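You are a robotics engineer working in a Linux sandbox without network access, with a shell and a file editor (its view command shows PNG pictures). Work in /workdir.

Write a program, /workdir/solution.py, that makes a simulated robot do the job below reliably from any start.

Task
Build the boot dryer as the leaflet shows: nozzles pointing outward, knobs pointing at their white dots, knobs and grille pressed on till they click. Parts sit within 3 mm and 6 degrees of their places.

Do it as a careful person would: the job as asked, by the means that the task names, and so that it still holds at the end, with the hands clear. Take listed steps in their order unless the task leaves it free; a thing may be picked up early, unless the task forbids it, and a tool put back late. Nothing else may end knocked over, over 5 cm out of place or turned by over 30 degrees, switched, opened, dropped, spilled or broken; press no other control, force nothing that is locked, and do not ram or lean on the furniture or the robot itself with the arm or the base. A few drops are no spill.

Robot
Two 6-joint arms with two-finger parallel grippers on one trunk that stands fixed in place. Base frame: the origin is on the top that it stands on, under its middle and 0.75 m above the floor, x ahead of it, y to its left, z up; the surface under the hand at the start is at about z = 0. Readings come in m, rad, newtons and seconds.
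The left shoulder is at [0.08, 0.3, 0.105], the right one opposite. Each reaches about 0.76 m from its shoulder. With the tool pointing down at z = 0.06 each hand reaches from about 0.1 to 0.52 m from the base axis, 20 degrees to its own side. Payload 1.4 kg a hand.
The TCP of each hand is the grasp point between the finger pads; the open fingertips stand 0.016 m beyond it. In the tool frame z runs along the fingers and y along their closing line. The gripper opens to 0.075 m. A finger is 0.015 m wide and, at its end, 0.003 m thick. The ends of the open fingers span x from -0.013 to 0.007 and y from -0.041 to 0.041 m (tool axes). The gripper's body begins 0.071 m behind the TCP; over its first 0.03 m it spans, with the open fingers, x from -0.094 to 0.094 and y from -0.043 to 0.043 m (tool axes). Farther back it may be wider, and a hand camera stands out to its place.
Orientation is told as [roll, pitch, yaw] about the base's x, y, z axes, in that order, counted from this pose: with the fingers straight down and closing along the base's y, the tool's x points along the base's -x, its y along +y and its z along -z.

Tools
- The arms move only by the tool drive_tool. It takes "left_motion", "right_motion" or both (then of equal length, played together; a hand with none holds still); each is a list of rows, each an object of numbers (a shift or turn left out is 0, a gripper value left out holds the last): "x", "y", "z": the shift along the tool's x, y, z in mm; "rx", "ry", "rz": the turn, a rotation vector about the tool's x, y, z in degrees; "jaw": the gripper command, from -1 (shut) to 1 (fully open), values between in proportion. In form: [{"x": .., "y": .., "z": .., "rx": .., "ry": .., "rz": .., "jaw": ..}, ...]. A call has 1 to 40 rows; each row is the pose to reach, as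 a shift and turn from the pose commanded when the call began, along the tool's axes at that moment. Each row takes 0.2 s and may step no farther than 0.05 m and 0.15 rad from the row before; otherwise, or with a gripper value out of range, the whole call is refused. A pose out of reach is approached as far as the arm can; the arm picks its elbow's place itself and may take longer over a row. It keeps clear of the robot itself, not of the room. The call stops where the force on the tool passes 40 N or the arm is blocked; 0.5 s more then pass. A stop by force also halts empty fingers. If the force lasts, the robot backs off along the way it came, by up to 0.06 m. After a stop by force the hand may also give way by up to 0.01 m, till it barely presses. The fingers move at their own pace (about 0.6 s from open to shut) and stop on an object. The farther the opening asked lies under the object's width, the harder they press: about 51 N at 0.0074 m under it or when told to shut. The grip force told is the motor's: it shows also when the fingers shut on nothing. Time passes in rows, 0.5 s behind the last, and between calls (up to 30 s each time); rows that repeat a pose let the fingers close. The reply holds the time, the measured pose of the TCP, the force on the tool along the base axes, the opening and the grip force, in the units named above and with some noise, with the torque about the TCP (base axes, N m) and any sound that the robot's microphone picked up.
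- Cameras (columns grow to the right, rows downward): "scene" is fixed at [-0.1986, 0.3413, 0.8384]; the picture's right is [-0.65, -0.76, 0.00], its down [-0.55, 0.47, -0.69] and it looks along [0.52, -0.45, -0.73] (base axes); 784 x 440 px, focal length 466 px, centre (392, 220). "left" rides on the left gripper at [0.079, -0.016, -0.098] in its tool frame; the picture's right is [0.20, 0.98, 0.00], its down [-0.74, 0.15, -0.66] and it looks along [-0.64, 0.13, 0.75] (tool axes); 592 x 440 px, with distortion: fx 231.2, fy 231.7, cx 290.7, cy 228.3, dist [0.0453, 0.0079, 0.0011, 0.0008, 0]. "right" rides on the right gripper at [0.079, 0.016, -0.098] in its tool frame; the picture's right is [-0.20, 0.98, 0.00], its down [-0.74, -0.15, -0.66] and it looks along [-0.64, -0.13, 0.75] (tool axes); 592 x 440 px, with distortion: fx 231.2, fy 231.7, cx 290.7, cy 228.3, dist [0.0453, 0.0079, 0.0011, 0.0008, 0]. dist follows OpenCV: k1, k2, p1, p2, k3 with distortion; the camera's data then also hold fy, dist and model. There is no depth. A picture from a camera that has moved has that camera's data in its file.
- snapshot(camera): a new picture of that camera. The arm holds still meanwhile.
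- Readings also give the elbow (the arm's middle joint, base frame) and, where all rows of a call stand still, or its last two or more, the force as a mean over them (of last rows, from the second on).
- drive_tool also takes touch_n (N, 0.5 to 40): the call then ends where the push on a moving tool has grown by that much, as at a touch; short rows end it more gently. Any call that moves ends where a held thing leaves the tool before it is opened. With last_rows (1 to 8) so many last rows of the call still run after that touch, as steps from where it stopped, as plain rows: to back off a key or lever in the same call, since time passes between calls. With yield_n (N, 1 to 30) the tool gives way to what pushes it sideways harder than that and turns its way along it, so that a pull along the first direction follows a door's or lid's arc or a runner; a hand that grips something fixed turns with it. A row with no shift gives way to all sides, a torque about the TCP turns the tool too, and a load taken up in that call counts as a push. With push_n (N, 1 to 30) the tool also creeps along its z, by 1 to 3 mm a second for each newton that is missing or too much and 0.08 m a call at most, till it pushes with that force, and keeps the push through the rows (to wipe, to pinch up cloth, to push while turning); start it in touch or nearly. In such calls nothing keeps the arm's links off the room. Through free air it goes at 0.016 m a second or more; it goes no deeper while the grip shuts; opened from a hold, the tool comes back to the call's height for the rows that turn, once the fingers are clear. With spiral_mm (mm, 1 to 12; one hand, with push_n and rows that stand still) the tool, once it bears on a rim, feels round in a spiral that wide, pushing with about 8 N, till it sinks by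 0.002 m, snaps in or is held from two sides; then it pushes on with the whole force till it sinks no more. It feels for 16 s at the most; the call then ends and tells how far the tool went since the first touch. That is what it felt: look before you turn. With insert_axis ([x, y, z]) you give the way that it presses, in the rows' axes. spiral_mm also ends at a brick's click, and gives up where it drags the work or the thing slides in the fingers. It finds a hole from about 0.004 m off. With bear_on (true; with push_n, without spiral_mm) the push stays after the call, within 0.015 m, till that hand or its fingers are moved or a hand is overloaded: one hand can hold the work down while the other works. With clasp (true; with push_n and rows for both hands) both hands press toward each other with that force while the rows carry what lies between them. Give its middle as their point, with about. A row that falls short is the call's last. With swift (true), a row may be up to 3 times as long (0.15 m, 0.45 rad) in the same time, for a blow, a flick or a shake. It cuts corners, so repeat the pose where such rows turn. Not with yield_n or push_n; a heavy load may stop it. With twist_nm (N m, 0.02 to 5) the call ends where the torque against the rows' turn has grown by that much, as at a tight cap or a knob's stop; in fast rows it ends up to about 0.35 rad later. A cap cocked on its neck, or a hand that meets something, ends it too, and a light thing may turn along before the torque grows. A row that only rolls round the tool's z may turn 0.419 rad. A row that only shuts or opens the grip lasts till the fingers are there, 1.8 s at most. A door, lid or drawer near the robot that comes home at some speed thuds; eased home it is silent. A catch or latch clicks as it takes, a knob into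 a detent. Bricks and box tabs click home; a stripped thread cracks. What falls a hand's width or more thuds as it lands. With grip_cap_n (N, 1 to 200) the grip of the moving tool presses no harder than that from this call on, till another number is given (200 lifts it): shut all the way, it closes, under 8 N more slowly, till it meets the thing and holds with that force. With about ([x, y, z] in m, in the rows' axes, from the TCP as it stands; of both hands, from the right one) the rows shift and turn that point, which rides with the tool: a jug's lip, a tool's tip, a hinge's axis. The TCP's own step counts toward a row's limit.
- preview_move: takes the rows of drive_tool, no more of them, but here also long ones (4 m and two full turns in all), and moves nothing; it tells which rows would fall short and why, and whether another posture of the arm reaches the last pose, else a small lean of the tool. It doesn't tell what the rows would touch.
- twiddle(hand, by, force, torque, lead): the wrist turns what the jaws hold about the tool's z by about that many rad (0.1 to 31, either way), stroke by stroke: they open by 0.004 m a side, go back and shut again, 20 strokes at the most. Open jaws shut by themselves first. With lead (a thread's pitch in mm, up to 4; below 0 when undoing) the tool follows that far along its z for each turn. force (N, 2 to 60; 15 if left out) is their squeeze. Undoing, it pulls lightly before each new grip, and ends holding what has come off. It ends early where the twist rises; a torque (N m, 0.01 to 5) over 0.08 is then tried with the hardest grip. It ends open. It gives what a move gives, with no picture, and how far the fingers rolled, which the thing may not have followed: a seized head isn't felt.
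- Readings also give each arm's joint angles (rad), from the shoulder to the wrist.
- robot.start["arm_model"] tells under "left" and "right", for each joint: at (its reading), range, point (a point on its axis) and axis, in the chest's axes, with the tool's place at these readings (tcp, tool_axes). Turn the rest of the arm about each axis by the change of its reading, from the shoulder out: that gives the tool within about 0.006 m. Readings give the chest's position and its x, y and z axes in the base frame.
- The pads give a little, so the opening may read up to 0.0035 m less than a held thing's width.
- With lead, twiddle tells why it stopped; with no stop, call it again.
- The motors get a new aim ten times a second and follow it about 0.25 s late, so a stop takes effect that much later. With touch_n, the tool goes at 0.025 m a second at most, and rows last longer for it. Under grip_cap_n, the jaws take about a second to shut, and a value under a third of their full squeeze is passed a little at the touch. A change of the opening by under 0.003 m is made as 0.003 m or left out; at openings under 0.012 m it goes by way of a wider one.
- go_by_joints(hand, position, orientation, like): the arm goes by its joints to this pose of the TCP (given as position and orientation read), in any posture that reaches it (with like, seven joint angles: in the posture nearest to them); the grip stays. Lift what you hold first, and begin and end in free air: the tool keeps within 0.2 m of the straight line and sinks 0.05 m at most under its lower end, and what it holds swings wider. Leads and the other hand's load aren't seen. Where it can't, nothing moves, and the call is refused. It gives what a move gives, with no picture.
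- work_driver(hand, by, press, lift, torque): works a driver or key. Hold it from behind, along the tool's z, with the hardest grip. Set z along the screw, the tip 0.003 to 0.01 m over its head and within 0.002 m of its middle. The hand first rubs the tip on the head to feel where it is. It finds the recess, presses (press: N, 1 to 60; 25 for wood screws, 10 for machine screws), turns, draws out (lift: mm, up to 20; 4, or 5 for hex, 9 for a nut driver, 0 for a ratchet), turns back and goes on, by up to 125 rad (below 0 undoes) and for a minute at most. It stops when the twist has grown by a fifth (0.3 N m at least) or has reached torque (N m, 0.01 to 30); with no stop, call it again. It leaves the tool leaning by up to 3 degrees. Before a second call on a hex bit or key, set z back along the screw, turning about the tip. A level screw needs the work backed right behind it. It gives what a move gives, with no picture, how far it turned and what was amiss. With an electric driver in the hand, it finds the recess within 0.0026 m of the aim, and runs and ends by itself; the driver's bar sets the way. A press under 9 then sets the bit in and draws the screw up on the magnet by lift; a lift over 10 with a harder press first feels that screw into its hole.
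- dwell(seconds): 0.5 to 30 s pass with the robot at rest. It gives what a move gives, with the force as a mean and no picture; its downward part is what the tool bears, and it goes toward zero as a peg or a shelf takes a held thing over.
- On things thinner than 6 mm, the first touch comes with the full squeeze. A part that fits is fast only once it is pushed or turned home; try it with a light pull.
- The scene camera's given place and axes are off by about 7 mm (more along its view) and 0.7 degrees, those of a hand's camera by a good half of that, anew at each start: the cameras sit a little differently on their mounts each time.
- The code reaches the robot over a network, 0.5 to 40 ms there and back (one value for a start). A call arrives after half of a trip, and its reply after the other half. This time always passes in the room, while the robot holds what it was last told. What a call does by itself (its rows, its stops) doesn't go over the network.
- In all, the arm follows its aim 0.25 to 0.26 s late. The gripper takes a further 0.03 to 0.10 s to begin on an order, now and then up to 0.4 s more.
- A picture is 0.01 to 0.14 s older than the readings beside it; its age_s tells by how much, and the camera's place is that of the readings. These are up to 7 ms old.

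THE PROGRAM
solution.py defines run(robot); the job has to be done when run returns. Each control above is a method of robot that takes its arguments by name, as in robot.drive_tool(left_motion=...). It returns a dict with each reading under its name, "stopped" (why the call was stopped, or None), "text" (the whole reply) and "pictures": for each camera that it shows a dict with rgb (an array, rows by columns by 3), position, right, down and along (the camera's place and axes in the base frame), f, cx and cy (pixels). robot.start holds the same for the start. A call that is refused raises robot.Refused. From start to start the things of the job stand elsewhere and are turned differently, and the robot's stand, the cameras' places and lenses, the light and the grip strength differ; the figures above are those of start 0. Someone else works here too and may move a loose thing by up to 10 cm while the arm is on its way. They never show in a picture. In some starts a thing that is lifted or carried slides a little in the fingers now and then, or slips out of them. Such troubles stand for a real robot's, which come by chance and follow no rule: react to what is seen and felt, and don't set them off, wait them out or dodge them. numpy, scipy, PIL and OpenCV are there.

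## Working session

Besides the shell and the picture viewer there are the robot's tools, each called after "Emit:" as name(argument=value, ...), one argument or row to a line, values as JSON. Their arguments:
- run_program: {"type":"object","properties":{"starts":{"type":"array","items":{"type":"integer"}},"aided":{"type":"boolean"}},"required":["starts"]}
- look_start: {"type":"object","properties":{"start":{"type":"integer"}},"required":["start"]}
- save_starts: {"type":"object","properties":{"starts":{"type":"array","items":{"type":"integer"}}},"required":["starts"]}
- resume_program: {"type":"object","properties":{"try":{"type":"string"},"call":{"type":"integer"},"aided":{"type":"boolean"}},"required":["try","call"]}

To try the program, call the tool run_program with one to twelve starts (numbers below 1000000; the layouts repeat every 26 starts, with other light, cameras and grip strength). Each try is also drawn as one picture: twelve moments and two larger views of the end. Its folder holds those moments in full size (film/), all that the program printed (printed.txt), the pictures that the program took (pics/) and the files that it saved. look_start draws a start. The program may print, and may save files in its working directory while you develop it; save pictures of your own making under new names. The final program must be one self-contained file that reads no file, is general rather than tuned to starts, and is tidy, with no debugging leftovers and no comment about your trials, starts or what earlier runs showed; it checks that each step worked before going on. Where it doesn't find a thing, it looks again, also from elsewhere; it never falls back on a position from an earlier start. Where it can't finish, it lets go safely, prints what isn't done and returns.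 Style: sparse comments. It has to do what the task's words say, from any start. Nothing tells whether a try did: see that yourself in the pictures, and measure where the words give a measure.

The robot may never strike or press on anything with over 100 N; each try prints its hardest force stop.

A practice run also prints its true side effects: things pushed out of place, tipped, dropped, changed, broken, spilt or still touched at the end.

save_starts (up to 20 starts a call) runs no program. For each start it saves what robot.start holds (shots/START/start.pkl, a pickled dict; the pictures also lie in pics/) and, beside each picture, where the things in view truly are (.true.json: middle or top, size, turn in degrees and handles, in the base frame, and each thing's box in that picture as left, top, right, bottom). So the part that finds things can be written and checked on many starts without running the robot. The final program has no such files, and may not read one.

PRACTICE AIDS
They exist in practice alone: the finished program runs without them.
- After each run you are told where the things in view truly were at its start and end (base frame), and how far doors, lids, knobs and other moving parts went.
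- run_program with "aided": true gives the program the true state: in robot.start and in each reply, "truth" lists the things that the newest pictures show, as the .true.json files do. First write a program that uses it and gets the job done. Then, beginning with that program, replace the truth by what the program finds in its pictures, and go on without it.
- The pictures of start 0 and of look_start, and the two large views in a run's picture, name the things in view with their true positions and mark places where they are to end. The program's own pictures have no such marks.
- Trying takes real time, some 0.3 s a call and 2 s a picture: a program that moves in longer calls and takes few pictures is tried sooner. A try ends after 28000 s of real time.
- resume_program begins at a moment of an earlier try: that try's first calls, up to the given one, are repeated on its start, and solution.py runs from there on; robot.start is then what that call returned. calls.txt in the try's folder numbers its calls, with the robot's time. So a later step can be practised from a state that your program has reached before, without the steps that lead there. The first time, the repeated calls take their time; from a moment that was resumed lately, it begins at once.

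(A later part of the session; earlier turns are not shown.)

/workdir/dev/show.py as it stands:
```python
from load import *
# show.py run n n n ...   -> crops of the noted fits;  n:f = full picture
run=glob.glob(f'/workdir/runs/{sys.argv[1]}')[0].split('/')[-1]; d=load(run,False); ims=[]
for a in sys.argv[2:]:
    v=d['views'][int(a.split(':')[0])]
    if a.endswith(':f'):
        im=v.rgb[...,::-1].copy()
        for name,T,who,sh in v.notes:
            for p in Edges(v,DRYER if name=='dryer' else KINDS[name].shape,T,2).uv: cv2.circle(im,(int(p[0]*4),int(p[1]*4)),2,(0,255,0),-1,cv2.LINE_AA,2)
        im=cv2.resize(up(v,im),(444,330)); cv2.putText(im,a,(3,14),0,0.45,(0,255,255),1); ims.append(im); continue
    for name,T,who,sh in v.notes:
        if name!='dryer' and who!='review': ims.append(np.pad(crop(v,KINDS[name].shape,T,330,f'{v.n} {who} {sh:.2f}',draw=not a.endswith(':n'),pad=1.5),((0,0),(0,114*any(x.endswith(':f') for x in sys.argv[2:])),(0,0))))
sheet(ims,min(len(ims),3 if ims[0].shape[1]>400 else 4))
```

```bash
cd /workdir/runs; grep -v "sight" 016_start1/debug.txt | cut -c1-190 | head -330
```

```text
111s detect: missing [] doubtful 504 [('shoe nozzle', [321.0, -250.0], 0), ('air tube', [456.0, -371.0], 0), ('shoe nozzle', [395.0, 213.0], 0), ('drip cup', [24.0, 156.0], 0), ('drip cup', 
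111s CARRY cedar block right place from [  72. -160.] to [97.  0.] yaw 90 tilt 24 w 14 score 70 keep 17 wall 107
    measure 27 approach cedar block [-4.3 -1.1  2.8 -0.1 -0.1  0.3] 0.62 79
!! 125:FAILED the hand would come too near the robot in approach
125s CARRY cedar block left place from [  76. -161.] to [97.  0.] yaw -90 tilt 30 w 41 score 73 keep 17 wall 115
    measure 28 approach cedar block [ 5.5 -3.  -3.4  0.2 -0.  -0.6] 0.46 78
    measure 29 approach cedar block [-0.6  2.1 -0.4 -0.1  0.4  0.4] 0.49 78
      settle False [ 0.1 -1.   2.6] [-0.1  0.2 -0.1]
      settle True [0.  0.8 0.7] [ 0.  -0.3  0. ]
    grasp gap -0.1 force 54.9
    held 30 True [-0.8  3.1 -0.9 -2.3 -0.9 -0.1] 0.63 64
!! 150:held cedar block #30 True [-0.8  3.1 -0.9 -2.3 -0.9 -0.1]
    held 31 True [-0.   0.4 -0.6 -0.7  0.   0. ] 0.62 64
      settle False [ 1.1 -0.3 -0.7] [-0.1  0.  -0.1]
      settle False [-1.   0.8 -0.5] [ 0.1 -0.1 -0.3]
      press 6 [-0.4  0.  -2. ] z 24.8 F [-1.1, 1.6, 6.6] False
    slide True miss [-1.9  0.7  0.2]
    measure 32 inspect cedar block [ 0.9 -0.9  1.9 -0.2 -0.6  0.7] 0.51 45
    inspect cedar block [ 0.9 -0.9  1.9 -0.2 -0.6  0.7] done True
179s CARRY filter left place from [259. 299.] to [30.  0.] yaw -90 tilt 12 w 6 score 85 keep 17 wall 157
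    measure 33 approach filter [-2.2  0.9  1.3  0.2 -0.3  0.9] 0.81 135
    measure 33 review grille [-2.7 -5.6 -0.7 -0.  -0.  -0. ] 0.74 193
    measure 34 approach filter [-0.2  0.3 -0.1  0.1 -0.2  0.6] 0.76 134
      settle True [-0.3  0.3 -0.8] [ 0.2 -0.  -0.4]
      settle False [-0.4  0.1 -0. ] [ 0.  0. -0.]
    grasp gap -1.0 force 55.1
    held 35 True [ 1.4  0.   0.1  0.5 -0.   0. ] 0.72 80
    held 36 True [ 0.2 -0.1  0.1 -0.1 -0.4  0.5] 0.74 81
      settle True [-0.3 -0.  -0.9] [-0.2  0.2 -0.1]
      settle False [ 0.2 -0.1  1.7] [ 0.   0.1 -0.2]
      press 6 [-0.6 -0.1 -0.9] z 38.4 F [-0.4, 0.6, 6.9] False
    slide True miss [ 0.3 -0.1 -0.4]
    measure 37 inspect filter [-1.3  0.6  0.3  0.1 -0.6  0.5] 0.76 108
    inspect filter [-1.3  0.6  0.3  0.1 -0.6  0.5] done True
219s CARRY grille left place from [242. 195.] to [30.  0.] yaw -80 tilt 12 w 60 score 85 keep 17 wall 194
    measure 38 approach grille [ 1.   0.6  0.7 -0.   0.  -0. ] 0.88 212
    measure 39 approach grille [ -0.9  -0.1  -0.3  -0.3   0.2 -10.8] 0.85 212
      settle True [-0.3  0.2  0.2] [-0.2  0.   0.1]
      settle True [-0.2 -0.3 -0.5] [ 0.1 -0.  -0. ]
    grasp gap -1.4 force 55.3
    held 40 True [-0.5 -0.2  1.1  0.3 -0.3 -1.6] 0.85 190
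    held 41 True [-0.1 -0.4  0.2 -0.3 -0.   0. ] 0.9 190
      settle False [-0.  -0.3 -1.8] [-0.   0.1 -0. ]
      settle False [-1.3 -0.2  2.3] [ 0.  -0.2 -0.2]
      press 15 [-0.6  0.2 -0.6] z 49.5 F [-1.1, -0.2, 15.6] False
      text ['heard: snap']
      press 25 [ 0.3 -0.4 -1.4] z 48.0 F [-1.3, -1.1, 25.3] False
      press 34 [-0.3 -0.2 -0.1] z 47.9 F [-0.4, 1.2, 31.3] False
    slide True miss [0.2 0.7 1.9]
    measure 42 inspect grille [-0.2  0.1 -0.9 -0.4  0.3 -0.5] 0.92 189
    inspect grille [-0.2  0.1 -0.9 -0.4  0.3 -0.5] done True
278s CARRY heat knob right place from [ 426. -274.] to [-38.   0.] yaw 90 tilt 18 w 29 score 83 keep 17 wall 256
    measure 43 approach heat knob [ 0.3 -1.  -1.1 -0.  -0.   0.2] 0.81 61
    measure 43 review drip cup [ 2.1  0.1 -2.1  0.3  0.4  0.3] 0.81 175
    measure 43 review extension [ 1.5 -1.1 -1.4 -0.1 -0.1  4.2] 0.73 119
    measure 44 approach heat knob [-0.2  0.  -0.2  0.  -0.  -2.4] 0.8 61
      settle True [-0.4 -0.5 -0.4] [-0.1 -0.   0.1]
      settle True [ 0.4  0.1 -0.3] [-0.   0.1 -0. ]
    grasp gap -1.7 force 55.4
    held 45 True [ 0.1  0.2  0.9 -0.5  0.  -0.2] 0.76 43
    held 46 True [ 0.6  1.5  1.1 -0.2 -0.6 -0.1] 0.79 41
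      settle True [ 0.1 -0.5 -1. ] [-0.3 -0.2 -0. ]
      settle False [0.2 0.5 0.7] [0.2 0.1 0. ]
      text ['heard: snap']
      press 15 [-1.1  1.1 -1.5] z 50.1 F [-0.6, -0.8, 15.9] False
      press 25 [-0.9  0.3 -0.7] z 49.5 F [1.9, -0.5, 23.4] False
      press 34 [-0.3  0.2 -0.2] z 49.3 F [2.1, 0.6, 32.7] False
    slide True miss [ 1.7 -2.4  0.5]
    measure 47 inspect heat knob [ 0.5  1.2  1.5 -0.2 -0.4  3.3] 0.86 61
    inspect heat knob [ 0.5  1.2  1.5 -0.2 -0.4  3.3] done True
337s CARRY timer knob right place from [ 303. -190.] to [-92.   0.] yaw 90 tilt 6 w 34 score 73 keep 17 wall 315
    measure 48 approach timer knob [-0.7  0.1  1.4 -0.3 -0.  -1.6] 0.81 61
    measure 48 review shoe nozzle [ 0.1 -0.7 -0.9 -0.  -0.  -1.1] 0.72 96
    measure 49 approach timer knob [ 0.3  0.7 -1.  -0.4  0.   0.9] 0.79 61
      settle True [0.3 0.2 0.9] [0.4 0.1 0.2]
      settle True [ 0.  -0.4 -0.9] [-0.2 -0.1 -0.1]
    grasp gap -2.0 force 55.5
    held 50 True [-0.5 -0.3  1.3 -0.1  1.  -0.9] 0.84 42
    held 51 True [ 0.3  0.1 -0.4 -0.7  0.5  0.2] 0.66 42
      settle True [ 0.6 -0.3  0.8] [-0.1 -0.2 -0.2]
      settle False [0.2 0.5 0.1] [-0.   0.   0.4]
      text ['heard: snap']
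      press 15 [-0.5  0.5 -1.8] z 48.9 F [-1.6, 1.0, 15.8] False
      press 25 [-1.3  1.  -0.6] z 48.3 F [1.2, -1.0, 27.1] False
      press 34 [-0.5  0.2 -0.3] z 47.9 F [0.9, -0.2, 36.0] False
    slide True miss [ 1.4 -2.5  1.9]
    measure 52 inspect timer knob [-0.5 -0.3  1.1 -1.5  0.  -1.7] 0.6 61
    inspect timer knob [-0.5 -0.3  1.1 -1.5  0.  -1.7] done True
395s CARRY drip cup left place from [163. 492.] to [-68.  85.] yaw 150 tilt 18 w 60 score 85 keep 17 wall 380
    measure 53 approach drip cup [-0.5  1.7  0.9  0.1 -0.   0. ] 0.86 192
    measure 54 approach drip cup [ 0.1 -0.8  0.1 -0.  -0.4 10.2] 0.85 192
      settle True [ 0.8  0.4 -0.1] [-0.2  0.1 -0.1]
      settle True [-0.6 -0.4 -0.2] [ 0.1 -0.1  0.2]
    grasp gap -1.3 force 54.8
    held 55 True [-0.3  0.  -0.2  0.1  0.1  2. ] 0.67 164
    held 56 True [-0.1 -0.3  0.1 -0.1  0.1 -3. ] 0.74 166
      settle True [-0.3 -0.3 -0.1] [-0.1 -0.  -0.1]
      settle False [-0.7 -0.1  2.1] [ 0.   0.1 -0.1]
      press 5 [-0.2 -0.   0.6] z 50.2 F [-1.3, -0.2, 7.5] False
    slide True miss [ 0.5  1.4 -0.4]
    measure 57 inspect drip cup [ 0.2 -0.5  1.3  0.8 -0.1 -0. ] 0.74 127
    inspect drip cup [ 0.2 -0.5  1.3  0.8 -0.1 -0. ] done True
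443s CARRY drip cup left place from [ 24. 156.] to [68. 85.] yaw 0 tilt 12 w 60 score 84 keep 17 wall 424
    measure 58 approach drip cup [ 1.7 -1.2  0.8 -0.3 -0.2 -7.7] 0.87 192
    measure 59 approach drip cup [-0.7  0.3 -0.2 -0.2  0.1  8. ] 0.85 192
      settle True [-0.2 -0.9  0.7] [-0.3  0.4 -0.1]
      settle True [-0.7  0.1 -0.7] [ 0.  -0.4  0.2]
    grasp gap -2.7 force 54.8
    held 60 True [ 0.5 -1.6 -0.2 -0.4 -0.  -0.4] 0.64 162
    held 61 True [-0.   0.4  0.3 -0.  -0.2  4.4] 0.75 162
    held 62 True [-0.1  0.2  0.1  0.3  0.2  0.9] 0.76 164
      settle False [-0.6  0.9 -0.5] [-0.1 -0.2 -0. ]
      settle False [ 0.2  0.3 -0.4] [ 0.  -0.   0.1]
      press 5 [-0.2 -0.1  0.3] z 49.4 F [1.7, -0.3, 7.8] False
    slide True miss [-0.5  1.3  0.4]
    measure 63 inspect drip cup [ 0.6  1.3  1.   1.3 -0.   5.5] 0.69 129
    inspect drip cup [ 0.6  1.3  1.   1.3 -0.   5.5] done True
486s CARRY drip cup right place from [ 521. -290.] to [-68. -85.] yaw 0 tilt 0 w 60 score 84 keep 17 wall 467
    measure 64 approach drip cup [-3.   0.5  1.  -0.3 -0.1  9.5] 0.8 192
    measure 65 approach drip cup [-0.1 -0.3  0.7  0.3 -0.1 -6.5] 0.8 192
      settle True [-0.3 -0.6  0.5] [ 0.  -0.   0.2]
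      settle False [0.4 0.1 1.6] [-0.2 -0.2  0.1]
    grasp gap -2.5 force 55.1
    held 66 True [-0.6  2.  -0.3  0.2 -0.   6.5] 0.59 161
    held 67 True [ 0.1 -0.4  0.6 -0.1  0.1 -2.4] 0.75 161
      settle True [0.4 0.5 0.7] [ 0.  0. -0.]
      settle True [0.4 0.  0.3] [-0.2  0.1  0. ]
      press 5 [-0.5  0.2 -0.2] z 49.6 F [0.1, -0.5, 9.8] False
    slide True miss [-0.4 -1.1  0.2]
    measure 68 inspect drip cup [-0.5 -0.6  1.4  0.5 -0.1 -9.2] 0.75 138
    inspect drip cup [-0.5 -0.6  1.4  0.5 -0.1 -9.2] done True
533s CARRY drip cup right place from [ 401. -523.] to [ 68. -85.] yaw 150 tilt 24 w 60 score 82 keep 17 wall 511
    measure 69 approach drip cup [ 0.9 -1.3 -1.  -0.3 -0.2  0.7] 0.83 192
!! 541:replan drip cup
541s CARRY drip cup right place from [ 402. -524.] to [ 68. -85.] yaw -120 tilt -12 w 60 score 82 keep 17 wall 517
    measure 70 approach drip cup [-0.3  0.7  1.5 -0.   0.  -0. ] 0.8 192
    measure 71 approach drip cup [-0.6  0.3  0.5  0.3  0.  -7.1] 0.73 192
      settle True [-0.7 -0.7 -0.6] [ 0.1 -0.2  0.2]
      settle False [-1.5 -0.8  0.2] [ 0.2 -0.1 -0.2]
    grasp gap -1.3 force 55.2
    held 72 True [ 1.5  1.3 -1.2  0.8  0.5 -2.7] 0.52 168
    held 73 True [-0.2 -0.2  0.6 -0.6  0.3  1.5] 0.75 167
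      settle False [ 0.7  0.1 -0.2] [ 0.2 -0.1 -0.2]
      settle True [ 0.2 -0.1  0.8] [ 0.  -0.  -0.1]
      press 5 [-0.3 -0.3 -0.3] z 49.6 F [1.9, -0.1, 7.8] False
    slide True miss [-0.3  0.1  0.2]
    measure 74 inspect drip cup [ 0.7  0.1  0.9 -0.4 -0.4  9.8] 0.75 138
    inspect drip cup [ 0.7  0.1  0.9 -0.4 -0.4  9.8] done True
590s CARRY air tube left place from [204. 377.] to [-68.  85.] yaw 180 tilt 12 w 38 score 85 keep 17 wall 569
    measure 75 approach air tube [ 0.7  0.2  1.2  0.  -0.2 -3.4] 0.76 128
    measure 76 approach air tube [ 0.3 -0.8  0.2 -0.  -0.2  0.9] 0.7 127
      settle True [-0.2 -0.3 -0.4] [-0.1  0.1  0.2]
      settle True [-0.4 -0.8 -0.7] [-0.3  0.3  0.4]
    grasp gap -1.4 force 54.5
    held 77 True [-0.6 -1.2  0.4  0.6 -0.3  1.9] 0.65 82
    held 78 True [-0.   0.  -0.6 -0.2  0.1  1.8] 0.69 83
      settle False [ 0.  -0.3 -0.7] [ 0.1 -0.  -0.2]
      settle False [ 3.1 -1.8  1.1] [0.7 0.2 0. ]
      press 8 [-0.3 -0.1 -0.3] z 84.0 F [-1.3, 1.1, 9.7] False
    slide False miss [  2.2  -2.  -20.2]
!! 630:jam air tube
    held 79 True [0.  0.1 0.1 0.  0.1 0. ] 0.69 84
      settle True [-0.3 -0.5  0.6] [ 0.1  0.2 -0.1]
      settle False [-0.1 -1.1 -0.3] [-0.   0.1 -0.1]
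      press 6 [-0.9 -0.3 -0.5] z 64.6 F [0.7, 0.6, 7.8] False
    slide True miss [-0.1  0.8 -0.8]
    measure 80 inspect air tube [-1.2 -1.9  0.3 -0.9  0.2  8. ] 0.79 110
    inspect air tube [-1.2 -1.9  0.3 -0.9  0.2  8. ] done True
650s CARRY air tube right place from [ 456. -371.] to [ 68. -85.] yaw 0 tilt 18 w 38 score 85 keep 17 wall 630
    measure 81 approach air tube [ 1.  -0.3 -0.   0.1 -0.2 -2.1] 0.8 128
    measure 82 approach air tube [ -0.    0.6  -0.7   0.   -0.1 -13. ] 0.75 127
      settle True [ 0.   0.2 -0.2] [-0.  -0.2 -0.1]
      settle True [ 0.4 -0.1  0.5] [-0.  -0.  -0.1]
    grasp gap -1.7 force 55.1
    held 83 True [-0.4 -0.2  1.2 -0.1 -1.   3.2] 0.67 85
    held 84 True [ 0.  -0.1 -0.8 -0.1  0.8 -0.1] 0.72 85
      settle True [-0.5 -0.5  0.2] [-0.2 -0.1 -0. ]
      settle True [-0.3  0.  -0.1] [-0. -0.  0.]
      press 6 [-0.4  0.  -0.7] z 62.9 F [-2.0, -0.9, 7.2] False
    slide True miss [-0.  -0.4  0.9]
    measure 85 inspect air tube [-2.2  0.2  0.2  0.1  0.7  5.8] 0.74 111
    inspect air tube [-2.2  0.2  0.2  0.1  0.7  5.8] done True
691s CARRY air tube left place from [529. 368.] to [68. 85.] yaw 0 tilt 18 w 38 score 85 keep 17 wall 669
    measure 86 approach air tube [ 1.5  0.2 -0.1  0.1 -0.4  1.9] 0.77 129
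    measure 87 approach air tube [-0.3  0.3 -0.7  0.1  0.2  9.9] 0.72 128
      settle True [-0.2  0.1 -1.2] [ 0.1 -0.1 -0.1]
      settle True [-0.1 -0.  -0.1] [ 0.  -0.2  0.1]
    grasp gap -1.4 force 54.7
    held 88 True [ 0.1  0.3 -0.7  0.2 -0.6 -5.6] 0.63 88
    held 89 True [-0.3 -0.5  0.3 -0.2 -0.2 -0.4] 0.7 86
      settle False [-2.  -0.1 -0.4] [ 0.2 -0.3 -0.4]
      settle False [0.9 1.2 1.1] [-0.3  0.3  0.3]
      press 6 [-0.3  0.2 -1. ] z 64.3 F [1.1, -0.1, 7.4] False
    slide True miss [ 0.7  0.5 -0.5]
    measure 90 inspect air tube [-1.  -0.6  0.  -0.2  0.1 -9.8] 0.69 114
    inspect air tube [-1.  -0.6  0.  -0.2  0.1 -9.8] done True
736s CARRY air tube right place from [ 113. -401.] to [-68. -85.] yaw 170 tilt -6 w 38 score 78 keep 17 wall 709
    measure 91 approach air tube [-0.5  0.9  1.7  0.1 -0.  -1.9] 0.8 127
    measure 92 approach air tube [ 1.4 -0.2 -1.7  0.1 -0.   3.6] 0.79 126
      settle True [0.1 0.2 0.6] [-0.2  0.2  0.4]
      settle True [-0.3 -0.1  0. ] [-0.2  0.2  0.1]
    grasp gap -1.6 force 55.0
    held 93 True [-0.2 -0.2  0.5  0.1  0.2  2.1] 0.73 72
    held 94 True [-0.1  0.1  0.1  0.1  0.  -0.5] 0.72 72
      settle True [-0.   0.5  1.1] [-0.1 -0.1  0.1]
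      settle True [-0.2  0.1 -0.1] [0.3 0.  0.1]
      press 6 [-0.1 -0.4 -0.1] z 63.5 F [0.2, -0.6, 9.4] False
    slide True miss [-0.5 -0.5  0.3]
    measure 95 inspect air tube [-0.4  0.   0.8  0.3  0.5 14.7] 0.75 110
    inspect air tube [-0.4  0.   0.8  0.3  0.5 14.7] done True
773s CARRY extension left place from [361. 405.] to [68. 85.] yaw -40 tilt 24 w 38 score 84 keep 17 wall 747
    measure 96 approach extension [ 1.7  0.1 -0.5 -0.   0.  -0. ] 0.75 119
    measure 96 review boot nozzle [-1.3 -0.5 -0.2  0.4  0.   1.2] 0.82 57
    measure 97 approach extension [-0.7  0.1  0.2  0.   0.1 -0. ] 0.69 118
      settle False [-0.1  0.6 -0.5] [0.1 0.1 0.1]
      settle True [ 0.3 -0.5 -1.6] [-0.2 -0.3 -0.2]
    grasp gap -1.6 force 54.6
    held 98 True [-0.6  0.1  0.6 -0.   1.4  1.3] 0.74 82
    held 99 True [-0.  -0.1  0.1  0.  -0.2 -0.2] 0.68 81
    measure 99 goal air tube [0.2 1.8 1.4 0.3 0.1 0. ] 0.76 66
      settle True [-0.3  0.   0.2] [ 0.  -0.  -0.1]
      settle False [0.1 0.1 0.8] [-0.1  0.3 -0. ]
      press 6 [-1.   0.3 -0.9] z 138.9 F [-1.0, 0.3, 6.1] False
    slide True miss [0.4 0.7 2.4]
    measure 100 inspect extension [-0.3  0.5 -2.4 -0.7  0.1 -1.3] 0.69 104
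    inspect extension [-0.3  0.5 -2.4 -0.7  0.1 -1.3] done True
822s CARRY extension right place from [ 379. -346.] to [ 68. -85.] yaw 20 tilt 24 w 38 score 84 keep 17 wall 798
    measure 101 approach extension [0.6 0.6 0.2 0.1 0.1 3.5] 0.7 118
    measure 101 review shoe nozzle [ 0.7  1.5  0.8 -0.  -0.1  1.2] 0.7 58
    measure 102 approach extension [ 0.1 -0.3  0.  -0.1  0.2  2.1] 0.64 101
      settle True [-0.3  0.4 -0.3] [-0.2 -0.1 -0. ]
      settle False [-0.2 -0.6 -1. ] [-0.1 -0.2 -0.1]
    grasp gap -1.7 force 54.9
    held 103 True [ 0.2  0.1  0.6  0.2  1.2 -3.2] 0.67 82
    held 104 True [-0.4 -0.4  0.3 -0.2 -0.2  0. ] 0.66 82
    measure 104 goal air tube [-0.1 -1.5  0.9 -0.2 -0.1  0. ] 0.72 71
      settle True [0.1 0.1 0. ] [-0.  -0.2  0. ]
      settle False [-0.3  0.   0.2] [-0.   0.2  0. ]
      press 6 [-0.   0.1 -0.4] z 137.9 F [0.1, -0.6, 7.5] False
    slide True miss [-1.1 -0.7  2.9]
    measure 105 inspect extension [-1.9 -0.7 -2.2 -0.4  1.5  2.9] 0.61 109
    inspect extension [-1.9 -0.7 -2.2 -0.4  1.5  2.9] done True
864s CARRY boot nozzle right relay from [ 312. -364.] to [ 278. -339.] yaw -116 tilt 12 w 38 score 60 keep 17 wall 848
    measure 106 approach boot nozzle [-0.6  0.3 -1.  -0.2 -0.3  0.1] 0.61 66
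    measure 106 review shoe nozzle [-1.4  1.2  1.5 -0.1  0.2 -0.5] 0.77 94
    measure 107 approach boot nozzle [ 0.9  0.8  0.7  0.3 -0.1  0.2] 0.59 77
      settle False [ 1.8 -0.4  0.6] [-0.4 -0.1  0.1]
      settle False [ 2.5 -0.8  1.7] [-0.5 -0.1 -0. ]
    grasp gap -1.1 force 55.0
    held 108 True [-1.9  0.2  0.4 -0.2  0.2  1.1] 0.62 33
    held 109 True [-0.4  0.1 -0.7  0.  -0.3  0. ] 0.61 34
      settle True [-1.3  0.1  0.4] [-0.2  0.4 -0.1]
      press 4 [-1.5  0.7 -2.5] z -0.9 F [0.3, 0.5, 6.3] False
    measure 110 put_down boot nozzle [1.4 0.1 0.9 1.4 0.3 1.6] 0.62 68
895s CARRY boot nozzle right place from [ 277. -340.] to [ 68. -85.] yaw -90 tilt 48 w 38 score 80 keep 17 wall 873
    measure 111 approach boot nozzle [-0.  -2.1 -0.3 -0.  -0.2 -0.2] 0.74 83
    measure 112 approach boot nozzle [ 1.1  1.2  0.2  0.2 -0.   0.3] 0.7 83
      settle True [-0.9  0.9  0.1] [ 0.1 -0.1 -0.2]
      settle True [-0.1  0.3  0.2] [0.1 0.1 0.5]
    grasp gap -1.3 force 54.8
    held 113 True [-3.7  1.   0.1  0.3 -0.2 -3.7] 0.8 29
!! 911:held boot nozzle #113 True [-3.7  1.   0.1  0.3 -0.2 -3.7]
!! 914:STOP stopped in row 7 (right hand): the held thing left the tool; the commanded pose is now the measured 
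      text ['stopped in row 7 (right hand): the held thing left the tool; the commanded pose is now the measured one']
!! 914:lose boot nozzle in feel
!! 914:FAILED the boot nozzle slipped out of the fingers in go
924s detect: missing [] doubtful 16996 [('shoe nozzle', [320.0, -248.0], 0), ('shoe nozzle', [395.0, 213.0], 0), ('boot nozzle', [458.0, 333.0], 0), ('boot nozzle', [-39.0, -411.0], 0)]
924s CARRY boot nozzle right relay from [ -39. -411.] to [ 253. -364.] yaw 135 tilt -12 w 38 score 53 keep 17 wall 899
!! 924:FAILED no free path in go
924s CARRY boot nozzle left relay from [458. 333.] to [209. 261.] yaw -101 tilt 12 w 38 score 58 keep 17 wall 911
    measure 116 approach boot nozzle [ 2.   0.5  0.2  0.  -0.1  0.2] 0.65 66
    measure 117 approach boot nozzle [ 0.5  0.1 -0.1 -0.1 -0.2 -0.9] 0.63 78
      settle False [3.2 1.3 3. ] [0.4 0.6 0.2]
      settle False [-1.9 -0.6  2.2] [-0.1 -0.1  0.4]
    grasp gap -1.5 force 55.3
    held 118 True [-7.9 -2.8 -5.5 -5.9 25.9  1.5] 0.5 42
!! 959:held boot nozzle #118 True [-7.9 -2.8 -5.5 -5.9 25.9  1.5]
    held 119 True [-2.1  0.1  1.1 -0.4  3.1 -2.4] 0.6 45
      settle True [ 0.3  0.7 -1.3] [0.6 0.3 0.5]
      press 4 [-1.3  0.3 -0.5] z 2.9 F [1.0, -1.2, 6.0] False
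    measure 120 put_down boot nozzle [-0.7  1.6 -0.9 -0.2 -0.9  1.5] 0.73 44
972s CARRY boot nozzle right place from [209. 261.] to [ 68. -85.] yaw -90 tilt 48 w 38 score 80 keep 17 wall 946
    measure 121 approach boot nozzle [-1.6  1.  -1.6 -0.1  0.  -1.1] 0.75 83
    measure 122 approach boot nozzle [ 0.3  1.8  0.3  0.   0.2 -0.1] 0.71 83
      settle False [-1.4 -1.8 -2.3] [-0.1 -0.5  0.1]
      settle False [ 0.6 -0.8 -0.2] [-0.1 -0.2 -0. ]
    grasp gap -1.3 force 55.0
    held 123 True [-5.3  1.3 -3.6  1.6  5.2  0.7] 0.76 37
!! 999:held boot nozzle #123 True [-5.3  1.3 -3.6  1.6  5.2  0.7]
!! 1009:STOP stopped in row 9 (right hand): the held thing left the tool; the commanded pose is now the measured 
      text ['heard: thud, thud', 'stopped in row 9 (right hand): the held thing left the tool; the commanded pose is now the measured one']
!! 1009:lose boot nozzle in feel
!! 1009:FAILED the boot nozzle slipped out of the fingers in go
1021s detect: missing [] doubtful 14692 [('shoe nozzle', [320.0, -248.0], 0), ('shoe nozzle', [395.0, 213.0], 0), ('boot nozzle', [-39.0, -411.0], 0), ('boot nozzle', [210.0, 251.0], 0)]
1021s CARRY boot nozzle right place from [210. 251.] to [ 68. -85.] yaw -90 tilt 48 w 38 score 80 keep 17 wall 989
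    measure 126 approach boot nozzle NONE 0.17 75
!! 1032:unseen boot nozzle in approach #126
!! 1032:lose boot nozzle in approach
!! 1033:replan boot nozzle
1049s detect: missing [] doubtful 17324 [('shoe nozzle', [320.0, -248.0], 0), ('shoe nozzle', [395.0, 213.0], 0), ('boot nozzle', [-39.0, -411.0], 0), ('boot nozzle', [218.0, 216.0], 0)]
1049s CARRY boot nozzle left place from [218. 216.] to [ 68. -85.] yaw -90 tilt 48 w 38 score 74 keep 17 wall 1007
    measure 129 approach boot nozzle NONE 0.2 82
!! 1058:unseen boot nozzle in approach #129
!! 1058:lose boot nozzle in approach
!! 1060:replan boot nozzle
1069s detect: missing [] doubtful 17552 [('shoe nozzle', [320.0, -248.0], 0), ('shoe nozzle', [395.0, 213.0], 0), ('boot nozzle', [-39.0, -411.0], 0), ('boot nozzle', [209.0, 261.0], 0)]
1069s CARRY boot nozzle right place from [209. 261.] to [ 68. -85.] yaw -90 tilt 48 w 38 score 80 keep 17 wall 1023
    measure 132 approach boot nozzle NONE 0.18 76
!! 1078:unseen boot nozzle in approach #132
!! 1078:lose boot nozzle in approach
!! 1080:replan boot nozzle
1092s detect: missing [] doubtful 17943 [('shoe nozzle', [320.0, -248.0], 0), ('shoe nozzle', [395.0, 213.0], 0), ('boot nozzle', [-39.0, -411.0], 0), ('boot nozzle', [211.0, 255.0], 0)]
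1092s CARRY boot nozzle right relay from [ -39. -411.] to [ 210. -363.] yaw 103 tilt -12 w 38 score 53 keep 17 wall 1040
    measure 135 approach boot nozzle NONE 0.06 65
!! 1107:unseen boot nozzle in approach #135
!! 1107:lose boot nozzle in approach
!! 1109:replan boot nozzle
1120s detect: missing ['boot nozzle'] doubtful 21015 [('shoe nozzle', [320.0, -248.0], 0), ('shoe nozzle', [395.0, 213.0], 0), ('boot nozzle', [211.0, 255.0], 0)]
1140s detect: missing ['boot nozzle'] doubtful 7051 [('shoe nozzle', [320.0, -248.0], 0), ('shoe nozzle', [395.0, 213.0], 0), ('boot nozzle', [211.0, 255.0], 0)]
1158s detect: missing ['boot nozzle'] doubtful 2064 [('shoe nozzle', [320.0, -248.0], 0), ('shoe nozzle', [395.0, 213.0], 0), ('boot nozzle', [211.0, 255.0], 0)]
1178s detect: missing ['boot nozzle'] doubtful 1290 [('shoe nozzle', [320.0, -248.0], 0), ('shoe nozzle', [395.0, 213.0], 0), ('boot nozzle', [211.0, 255.0], 0)]
1200s detect: missing ['boot nozzle'] doubtful 613 [('shoe nozzle', [320.0, -248.0], 0), ('shoe nozzle', [395.0, 213.0], 0), ('boot nozzle', [211.0, 255.0], 0)]
1200s CARRY boot nozzle left relay from [211. 255.] to [194. 239.] yaw -104 tilt -18 w 38 score 61 keep 17 wall 1112
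    measure 150 approach boot nozzle [ -9.1  -1.4   3.2   0.2   0.2 -22. ] 0.3 46
!! 1210:replan boot nozzle
1210s CARRY boot nozzle left relay from [204. 261.] to [224. 226.] yaw -123 tilt 6 w 38 score 60 keep 17 wall 1120
    measure 151 approach boot nozzle [  8.5   5.5  -1.2   0.3  -0.1 -10.7] 0.37 75
    measure 152 approach boot nozzle NONE 0.27 74
!! 1223:unseen boot nozzle in approach #152
!! 1223:lose boot nozzle in approach
```

```bash
cd /workdir/runs; grep -v "sight" 016_start5/debug.txt | cut -c1-170 | awk '/CARRY/{p=($0~/nozzle/)} p' | grep -v "settle\|review" | head -190
```

```text
1496s CARRY boot nozzle left place from [503. 463.] to [68. 85.] yaw 120 tilt 30 w 38 score 78 keep 17 wall 1405
    measure 182 approach boot nozzle [ 0.4 -0.2 -0.7  0.  -0.1  0.4] 0.78 83
    measure 183 approach boot nozzle [-0.5  1.2 -0.6 -0.1 -0.  -0.5] 0.74 82
!! 1519:FAILED the fingers did not get round the part in approach
1519s CARRY boot nozzle left place from [503. 462.] to [68. 85.] yaw 100 tilt 48 w 38 score 77 keep 17 wall 1423
    measure 184 approach boot nozzle [-6.2 -1.3  1.  -0.  -0.   0. ] 0.79 83
    measure 185 approach boot nozzle [-0.2  0.1 -0.3 -0.   0.   0. ] 0.72 82
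    grasp gap -1.3 force 55.9
    held 186 True [-2.  -0.8  0.1 -0.8  0.6  2.4] 0.82 32
    held 187 True [-0.4 -0.1 -0.4  0.5 -0.5  1.6] 0.75 33
    measure 187 goal extension [ 0.2  0.4  0.3  0.  -0.   0. ] 0.79 82
      press 4 [-0.3 -0.6 -0.9] z 189.9 F [1.0, -1.3, 4.8] False
    slide True miss [-0.7  0.7  1. ]
    measure 188 inspect boot nozzle [ 2.3  0.5 -2.8  0.2 -0.7 -2. ] 0.77 76
    inspect boot nozzle [ 2.3  0.5 -2.8  0.2 -0.7 -2. ] done False
1560s CARRY boot nozzle right reseat from [376. 181.] to [68. 85.] yaw 90 tilt 60 w 38 score 79 keep 17 wall 1480
    measure 189 approach boot nozzle [ 0.4 -1.6  1.6 -0.1  1.9 -1. ] 0.65 73
    measure 190 approach boot nozzle [-0.7  0.5 -0.   0.4  1.2  0.6] 0.63 75
    grasp gap -0.4 force 55.4
    held 191 True [-2.6  1.4 -0.7 -0.9 -1.3 -0.3] 0.53 36
!! 1580:held boot nozzle #191 True [-2.6  1.4 -0.7 -0.9 -1.3 -0.3]
      press 4 [ 0.8 -0.1 -2.3] z 191.1 F [0.1, 0.3, 6.8] False
    measure 192 inspect boot nozzle [ 0.9 -0.3 -0.1  1.   1.2 -2.1] 0.65 75
    inspect boot nozzle [ 0.9 -0.3 -0.1  1.   1.2 -2.1] done True
1590s CARRY boot nozzle right place from [ 389. -278.] to [ 68. -85.] yaw -90 tilt 48 w 38 score 80 keep 17 wall 1530
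    measure 193 approach boot nozzle [-1.1 -0.4  0.2 -0.4 -0.2 -0.6] 0.74 83
    measure 194 approach boot nozzle [-0.6  0.5  0.4  0.3  0.3  0.1] 0.71 82
    grasp gap -1.3 force 55.6
    held 195 True [-5.8  1.5  0.9  1.3  2.2 -3.7] 0.8 29
!! 1607:held boot nozzle #195 True [-5.8  1.5  0.9  1.3  2.2 -3.7]
    held 196 True [ 0.6 -0.3 -0.1 -0.2 -0.9  0.1] 0.69 29
    measure 196 goal extension [-0.5  0.   0.1 -0.1  0.1  0. ] 0.75 95
      press 4 [-0.8  0.3 -0.2] z 190.9 F [-0.5, -0.2, 6.0] False
    slide True miss [-0.7 -1.9 -0.2]
    measure 197 inspect boot nozzle [-1.8  0.3 -0.9  0.5  2.6  4.2] 0.69 66
    inspect boot nozzle [-1.8  0.3 -0.9  0.5  2.6  4.2] done False
1633s CARRY boot nozzle right reseat from [364.  10.] to [ 68. -85.] yaw -90 tilt 42 w 38 score 81 keep 17 wall 1597
    measure 198 approach boot nozzle [ 1.2 -0.5  0.2  0.1 -0.1  0.1] 0.68 71
    measure 199 approach boot nozzle [-1.6  0.2 -0.7  1.2  1.7  1.8] 0.67 64
    grasp gap -1.7 force 55.9
    held 200 True [-7.1  0.8  3.5 -1.1  0.9  1.4] 0.54 29
!! 1647:held boot nozzle #200 True [-7.1  0.8  3.5 -1.1  0.9  1.4]
    held 201 True [-4.2  1.7 -3.6 -0.4 -0.4 -2.1] 0.51 35
!! 1648:held boot nozzle #201 True [-4.2  1.7 -3.6 -0.4 -0.4 -2.1]
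    held 202 True [-0.   0.  -0.4  0.2  0.6  0. ] 0.48 37
      press 4 [ 1.4  2.5 -1.8] z 189.1 F [1.1, 0.6, 4.7] False
    measure 203 inspect boot nozzle [ -0.2   0.4  -1.5   2.4   1.  -14.9] 0.56 69
    inspect boot nozzle [ -0.2   0.4  -1.5   2.4   1.  -14.9] done False
1658s CARRY boot nozzle right reseat from [364.   9.] to [ 68. -85.] yaw -90 tilt 42 w 38 score 162 keep 17 wall 1675
    measure 204 approach boot nozzle [-1.4 -0.4  0.3 -1.4  0.3 -4.1] 0.65 66
    measure 205 approach boot nozzle [-1.7  0.  -0.2  0.4  1.3 -0.6] 0.7 65
    grasp gap -1.0 force 56.0
    held 206 True [-5.7  1.5 -0.4  1.   0.9 -0.7] 0.52 35
!! 1674:held boot nozzle #206 True [-5.7  1.5 -0.4  1.   0.9 -0.7]
      press 4 [ 1.   0.7 -0.7] z 190.5 F [1.3, 0.6, 5.8] False
    measure 207 inspect boot nozzle [ 2.4  0.  -0.5  1.6 -1.4 -1.2] 0.58 83
    inspect boot nozzle [ 2.4  0.  -0.5  1.6 -1.4 -1.2] done True
1683s CARRY shoe nozzle left place from [324. 447.] to [-68.  85.] yaw 90 tilt 36 w 38 score 80 keep 17 wall 1745
    measure 208 approach shoe nozzle [-1.   0.5 -0.4 -0.   0.   0.1] 0.77 99
    measure 209 approach shoe nozzle [ 0.2  0.5 -0.5  0.  -0.2 -0.2] 0.73 97
    grasp gap -1.5 force 55.9
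    held 210 True [ 0.9  0.   1.4 -0.1  0.6 -0.3] 0.63 46
    held 211 True [ 0.  -0.3 -0.3 -0.4 -0.7 -0.6] 0.73 41
    measure 211 goal air tube [ 0.8  0.8 -0.9 -0.2 -0.1 -0. ] 0.82 85
      press 4 [ 0.1 -0.3 -0.7] z 139.3 F [0.7, -0.8, 5.7] False
    slide True miss [-0.6  0.3  0.3]
    measure 212 inspect shoe nozzle [ 1.4  0.6 -1.2 -0.3 -0.4  0.6] 0.77 87
    inspect shoe nozzle [ 1.4  0.6 -1.2 -0.3 -0.4  0.6] done True
1726s CARRY shoe nozzle left place from [243. -96.] to [-68. -85.] yaw -90 tilt 24 w 38 score 82 keep 17 wall 1803
    measure 213 approach shoe nozzle [ 2.1  0.2 -1.2 -0.1  0.   0.7] 0.85 76
    measure 214 approach shoe nozzle [-1.9 -0.4  0.2 -0.3  0.4 -0.5] 0.74 75
    grasp gap -1.0 force 56.1
    held 215 True [ 0.6  0.4  0.4  0.2  0.  -1.1] 0.77 43
    held 216 True [ 0.  -0.1 -0.1  0.2  0.   0. ] 0.83 43
    measure 216 goal air tube [-0.   0.2 -0.   0.1  0.  -0. ] 0.8 74
      press 4 [-0.1  0.  -0.9] z 138.2 F [0.2, 0.0, 7.0] False
    slide True miss [-0.4  1.2  1.7]
    measure 217 inspect shoe nozzle [ 0.6  0.9 -2.2 -0.6  1.9 -1.2] 0.81 55
    inspect shoe nozzle [ 0.6  0.9 -2.2 -0.6  1.9 -1.2] done True
```

```bash
cd /workdir/runs; grep -v "sight" 016_start18/debug.txt | cut -c1-170 | awk '/CARRY/{p=($0~/nozzle/)} p' | grep  "CARRY\|held\|!!\|inspect\|grasp" | grep -v "!!.*held\|measure" | head -120
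```

```text
1519s CARRY boot nozzle left relay from [439. 483.] to [460. 480.] yaw 151 tilt -24 w 38 score 51 keep 17 wall 1439
    grasp gap -0.5 force 56.3
    held 160 True [-1.7 -2.8  2.9 -1.  -0.9 -2.7] 0.49 45
    held 161 True [ 0.5  0.   0.3 -0.5 -0.6 -2.1] 0.5 46
1559s CARRY boot nozzle left place from [457. 477.] to [68. 85.] yaw 90 tilt 48 w 38 score 78 keep 17 wall 1474
    grasp gap -1.3 force 56.2
    held 165 True [-2.8 -1.1  0.5 -0.   0.6  2.6] 0.79 34
    held 166 True [ 0.4  0.1 -0.  -0.1 -0.2 -0.2] 0.68 34
    inspect boot nozzle [ 1.  -0.1 -3.   0.2 -0.9 -4.4] done False
1600s CARRY boot nozzle left reseat from [372. 179.] to [68. 85.] yaw 90 tilt 48 w 38 score 80 keep 17 wall 1531
    grasp gap -1.3 force 55.9
    held 170 True [-1.8 -0.7 -0.8  0.3  1.4 -1.9] 0.55 34
    held 171 True [ 0.1 -0.2 -0.2 -1.1  1.7 -1.4] 0.54 33
    held 172 True [-0.4 -0.  -0.4 -0.2  0.9 -0.5] 0.56 33
    inspect boot nozzle [ 0.7 -1.2 -2.6 -1.3  0.4 13.3] done False
1622s CARRY boot nozzle right reseat from [373. 179.] to [68. 85.] yaw 90 tilt 60 w 38 score 157 keep 17 wall 1595
    grasp gap -0.2 force 55.8
    held 176 True [ 2.3 -2.   1.6  0.4 -1.5  0.9] 0.78 36
    inspect boot nozzle [ 1.  -0.5 -1.2 -0.2 -0.7  0.5] done True
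1657s CARRY boot nozzle right place from [ 362. -412.] to [ 68. -85.] yaw -90 tilt 48 w 38 score 77 keep 17 wall 1659
    grasp gap -1.0 force 55.5
    held 180 True [-3.8  0.7 -0.2  0.7 -0.6  1.8] 0.77 25
    held 181 True [-3.1  0.7 -1.2  0.   0.  -0.6] 0.53 30
!! 1704:jam boot nozzle
    held 182 True [ 0.3  0.4  0.2  1.8 -0.4 -6. ] 0.54 35
    held 183 True [ 0.7 -0.8 -1.  -0.2 -3.3 -0.1] 0.39 41
    held 184 True [-0.2  1.3  0.3  0.4  0.9 -1.1] 0.42 40
    inspect boot nozzle [-5.4 -0.5  2.7  0.1 -1.3  7.3] done False
1753s CARRY boot nozzle left reseat from [381.  13.] to [ 68. -85.] yaw -90 tilt 48 w 38 score 80 keep 17 wall 1886
    grasp gap -1.0 force 55.9
    held 188 True [-0.8 -0.1 -0.6 -0.4 -1.7  2.6] 0.79 40
    held 189 True [-0.  -0.1 -0.2 -0.2 -0.2 -0.1] 0.78 40
    inspect boot nozzle [-2.  -0.4 -2.1 -0.4  0.9 -1.9] done True
1782s CARRY shoe nozzle right place from [ 460. -254.] to [-68.  85.] yaw 90 tilt 42 w 38 score 81 keep 17 wall 1947
    grasp gap -1.3 force 55.6
    held 193 True [-0.1  0.6  1.   1.  -0.4 -2.6] 0.79 38
!! 1807:FAILED no free path in go
    held 194 True [ 0.2 -0.3 -0.2 -0.1 -0.4  0.1] 0.8 38
1837s CARRY shoe nozzle right place from [ 447. -260.] to [-68.  85.] yaw 90 tilt 42 w 38 score 81 keep 17 wall 2010
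    grasp gap -1.3 force 55.7
    held 198 True [ 2.  -1.1  0.3 -0.3 -0.4 -1.8] 0.8 37
!! 1855:FAILED no free path in go
    held 199 True [-0.2  0.2  0.   0.3  0.1 -0.3] 0.79 37
1877s CARRY shoe nozzle right place from [ 448. -245.] to [-68.  85.] yaw 90 tilt 42 w 38 score 81 keep 17 wall 2057
    grasp gap -1.3 force 56.1
    held 203 True [ 1.1 -0.4  1.6  0.5  0.5 -1.9] 0.78 37
!! 1892:FAILED no free path in go
    held 204 True [ 0.2 -0.2 -0.1 -0.1 -0.2 -0.1] 0.79 37
1917s CARRY shoe nozzle right place from [ 426. -244.] to [-68.  85.] yaw 90 tilt 42 w 38 score 81 keep 17 wall 2109
    grasp gap -1.3 force 55.5
    held 208 True [ 0.5  0.1  1.4  0.9  0.1 -3.5] 0.78 37
!! 1931:FAILED no free path in go
    held 209 True [ 1.8 -0.5 -0.8  0.8  0.2 -0.5] 0.76 38
1964s CARRY shoe nozzle right place from [ 411. -246.] to [-68.  85.] yaw 90 tilt 42 w 38 score 81 keep 17 wall 2168
    grasp gap -1.3 force 56.2
    held 213 True [ 2.8 -1.1 -0.7  1.1  0.4 -0.8] 0.75 36
!! 1979:FAILED no free path in go
    held 214 True [-0.3  0.7  0.5 -0.  -1.2 -0.1] 0.79 36
2002s CARRY shoe nozzle right place from [ 405. -242.] to [-68.  85.] yaw 90 tilt 42 w 38 score 81 keep 17 wall 2212
    grasp gap -1.3 force 56.2
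    held 218 True [ 2.  -1.   0.8 -0.3 -0.4 -2.4] 0.79 35
    held 219 True [ 0.9 -0.5 -0.2 -0.5 -0.5 -1.4] 0.81 36
    inspect shoe nozzle [0.  0.4 1.  0.6 3.5 2.3] done True
2052s CARRY shoe nozzle left place from [317. 424.] to [-68. -85.] yaw -90 tilt 18 w 38 score 85 keep 17 wall 2290
    grasp gap -1.3 force 55.9
    held 223 True [ 0.9  0.7  1.1 -0.2 -0.3 -0.8] 0.71 36
!! 2073:FAILED no free path in go
    held 224 True [-0.   0.   0.   0.1 -0.2  0.2] 0.75 36
2097s CARRY shoe nozzle left place from [305. 417.] to [-68. -85.] yaw -90 tilt 18 w 38 score 85 keep 17 wall 2343
    grasp gap -1.6 force 56.2
    held 228 True [ 0.7  0.6  0.4 -0.4 -0.8 -1.1] 0.75 36
!! 2114:FAILED no free path in go
    held 229 True [ 0.1  0.  -0.1  0.1 -0.2  0.1] 0.74 36
2137s CARRY shoe nozzle left place from [297. 396.] to [-68. -85.] yaw -90 tilt 18 w 38 score 85 keep 17 wall 2391
    grasp gap -1.6 force 56.4
    held 233 True [-0.   0.9  0.8  0.5 -0.8 -0.2] 0.75 36
!! 2150:FAILED no free path in go
    held 234 True [-0.5 -0.2  0.4  0.6  0.5  2. ] 0.76 36
2177s CARRY shoe nozzle left place from [313. 397.] to [-68. -85.] yaw -90 tilt 18 w 38 score 85 keep 17 wall 2441
    grasp gap -1.6 force 55.9
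    held 238 True [-0.9  0.6  1.3  0.2 -1.  -0.1] 0.74 37
!! 2192:FAILED no free path in go
    held 239 True [-0. -0.  0. -0.  0. -0.] 0.73 37
2215s CARRY shoe nozzle left place from [297. 409.] to [-68. -85.] yaw -90 tilt 18 w 38 score 85 keep 17 wall 2493
    grasp gap -1.6 force 55.4
    held 243 True [-1.1  0.4  1.3 -0.1 -0.2  0.3] 0.78 38
!! 2229:FAILED no free path in go
    held 244 True [ 0.6  0.1 -0.5 -0.3 -0.9 -1.1] 0.78 37
2254s CARRY shoe nozzle left place from [299. 405.] to [-68. -85.] yaw -90 tilt 18 w 38 score 85 keep 17 wall 2544
    grasp gap -1.6 force 55.7
    held 248 True [-1.   0.5  0.7  0.5 -0.8  0.9] 0.76 37
!! 2267:FAILED no free path in go
    held 249 True [-0.5 -0.3  0.3 -0.9  0.7 -1.7] 0.69 37
2293s CARRY shoe nozzle left place from [304. 418.] to [-68. -85.] yaw -90 tilt 18 w 38 score 85 keep 17 wall 2596
    grasp gap -1.6 force 56.0
    held 253 True [ 0.6  0.6  0.7  0.  -0.5  0.1] 0.71 36
!! 2307:FAILED no free path in go
    held 254 True [-0.1 -0.  -0.1 -0.   0.  -0.2] 0.68 36
2336s CARRY shoe nozzle left place from [300. 417.] to [-68. -85.] yaw -90 tilt 18 w 38 score 85 keep 17 wall 2648
    grasp gap -1.6 force 56.0
    held 258 True [-1.5  0.1  1.6 -0.5  0.2  0.7] 0.71 38
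!! 2349:FAILED no free path in go
    held 259 True [ 0.3  0.2 -0.2  0.2 -0.4  0.1] 0.71 37
2372s CARRY shoe nozzle left place from [299. 419.] to [-68. -85.] yaw -90 tilt 18 w 38 score 85 keep 17 wall 2693
    grasp gap -1.6 force 55.5
    held 263 True [-1.3  0.5  0.8  0.1 -0.5 -0.6] 0.75 36
!! 2384:FAILED no free path in go
    held 264 True [-0.2 -0.1  0.1 -0.1  0.5 -0.1] 0.7 36
2408s CARRY shoe nozzle left place from [285. 432.] to [-68. -85.] yaw -90 tilt 18 w 38 score 85 keep 17 wall 2738
    grasp gap -1.6 force 55.7
    held 268 True [-1.6  0.2  1.3  0.1  0.1  1.3] 0.68 38
!! 2421:FAILED no free path in go
    held 269 True [ 0.4  0.3 -0.3 -0.4 -0.7 -1.6] 0.72 37
```

```bash
cd /workdir/dev; python3 show.py 016_start1 112 113 117 118 122 123 120 119; cp ../v/a.png ../v/b.png; python3 show.py 016_start5 194 195 196 197 199 200 201 203
```

```text
(no output)
```

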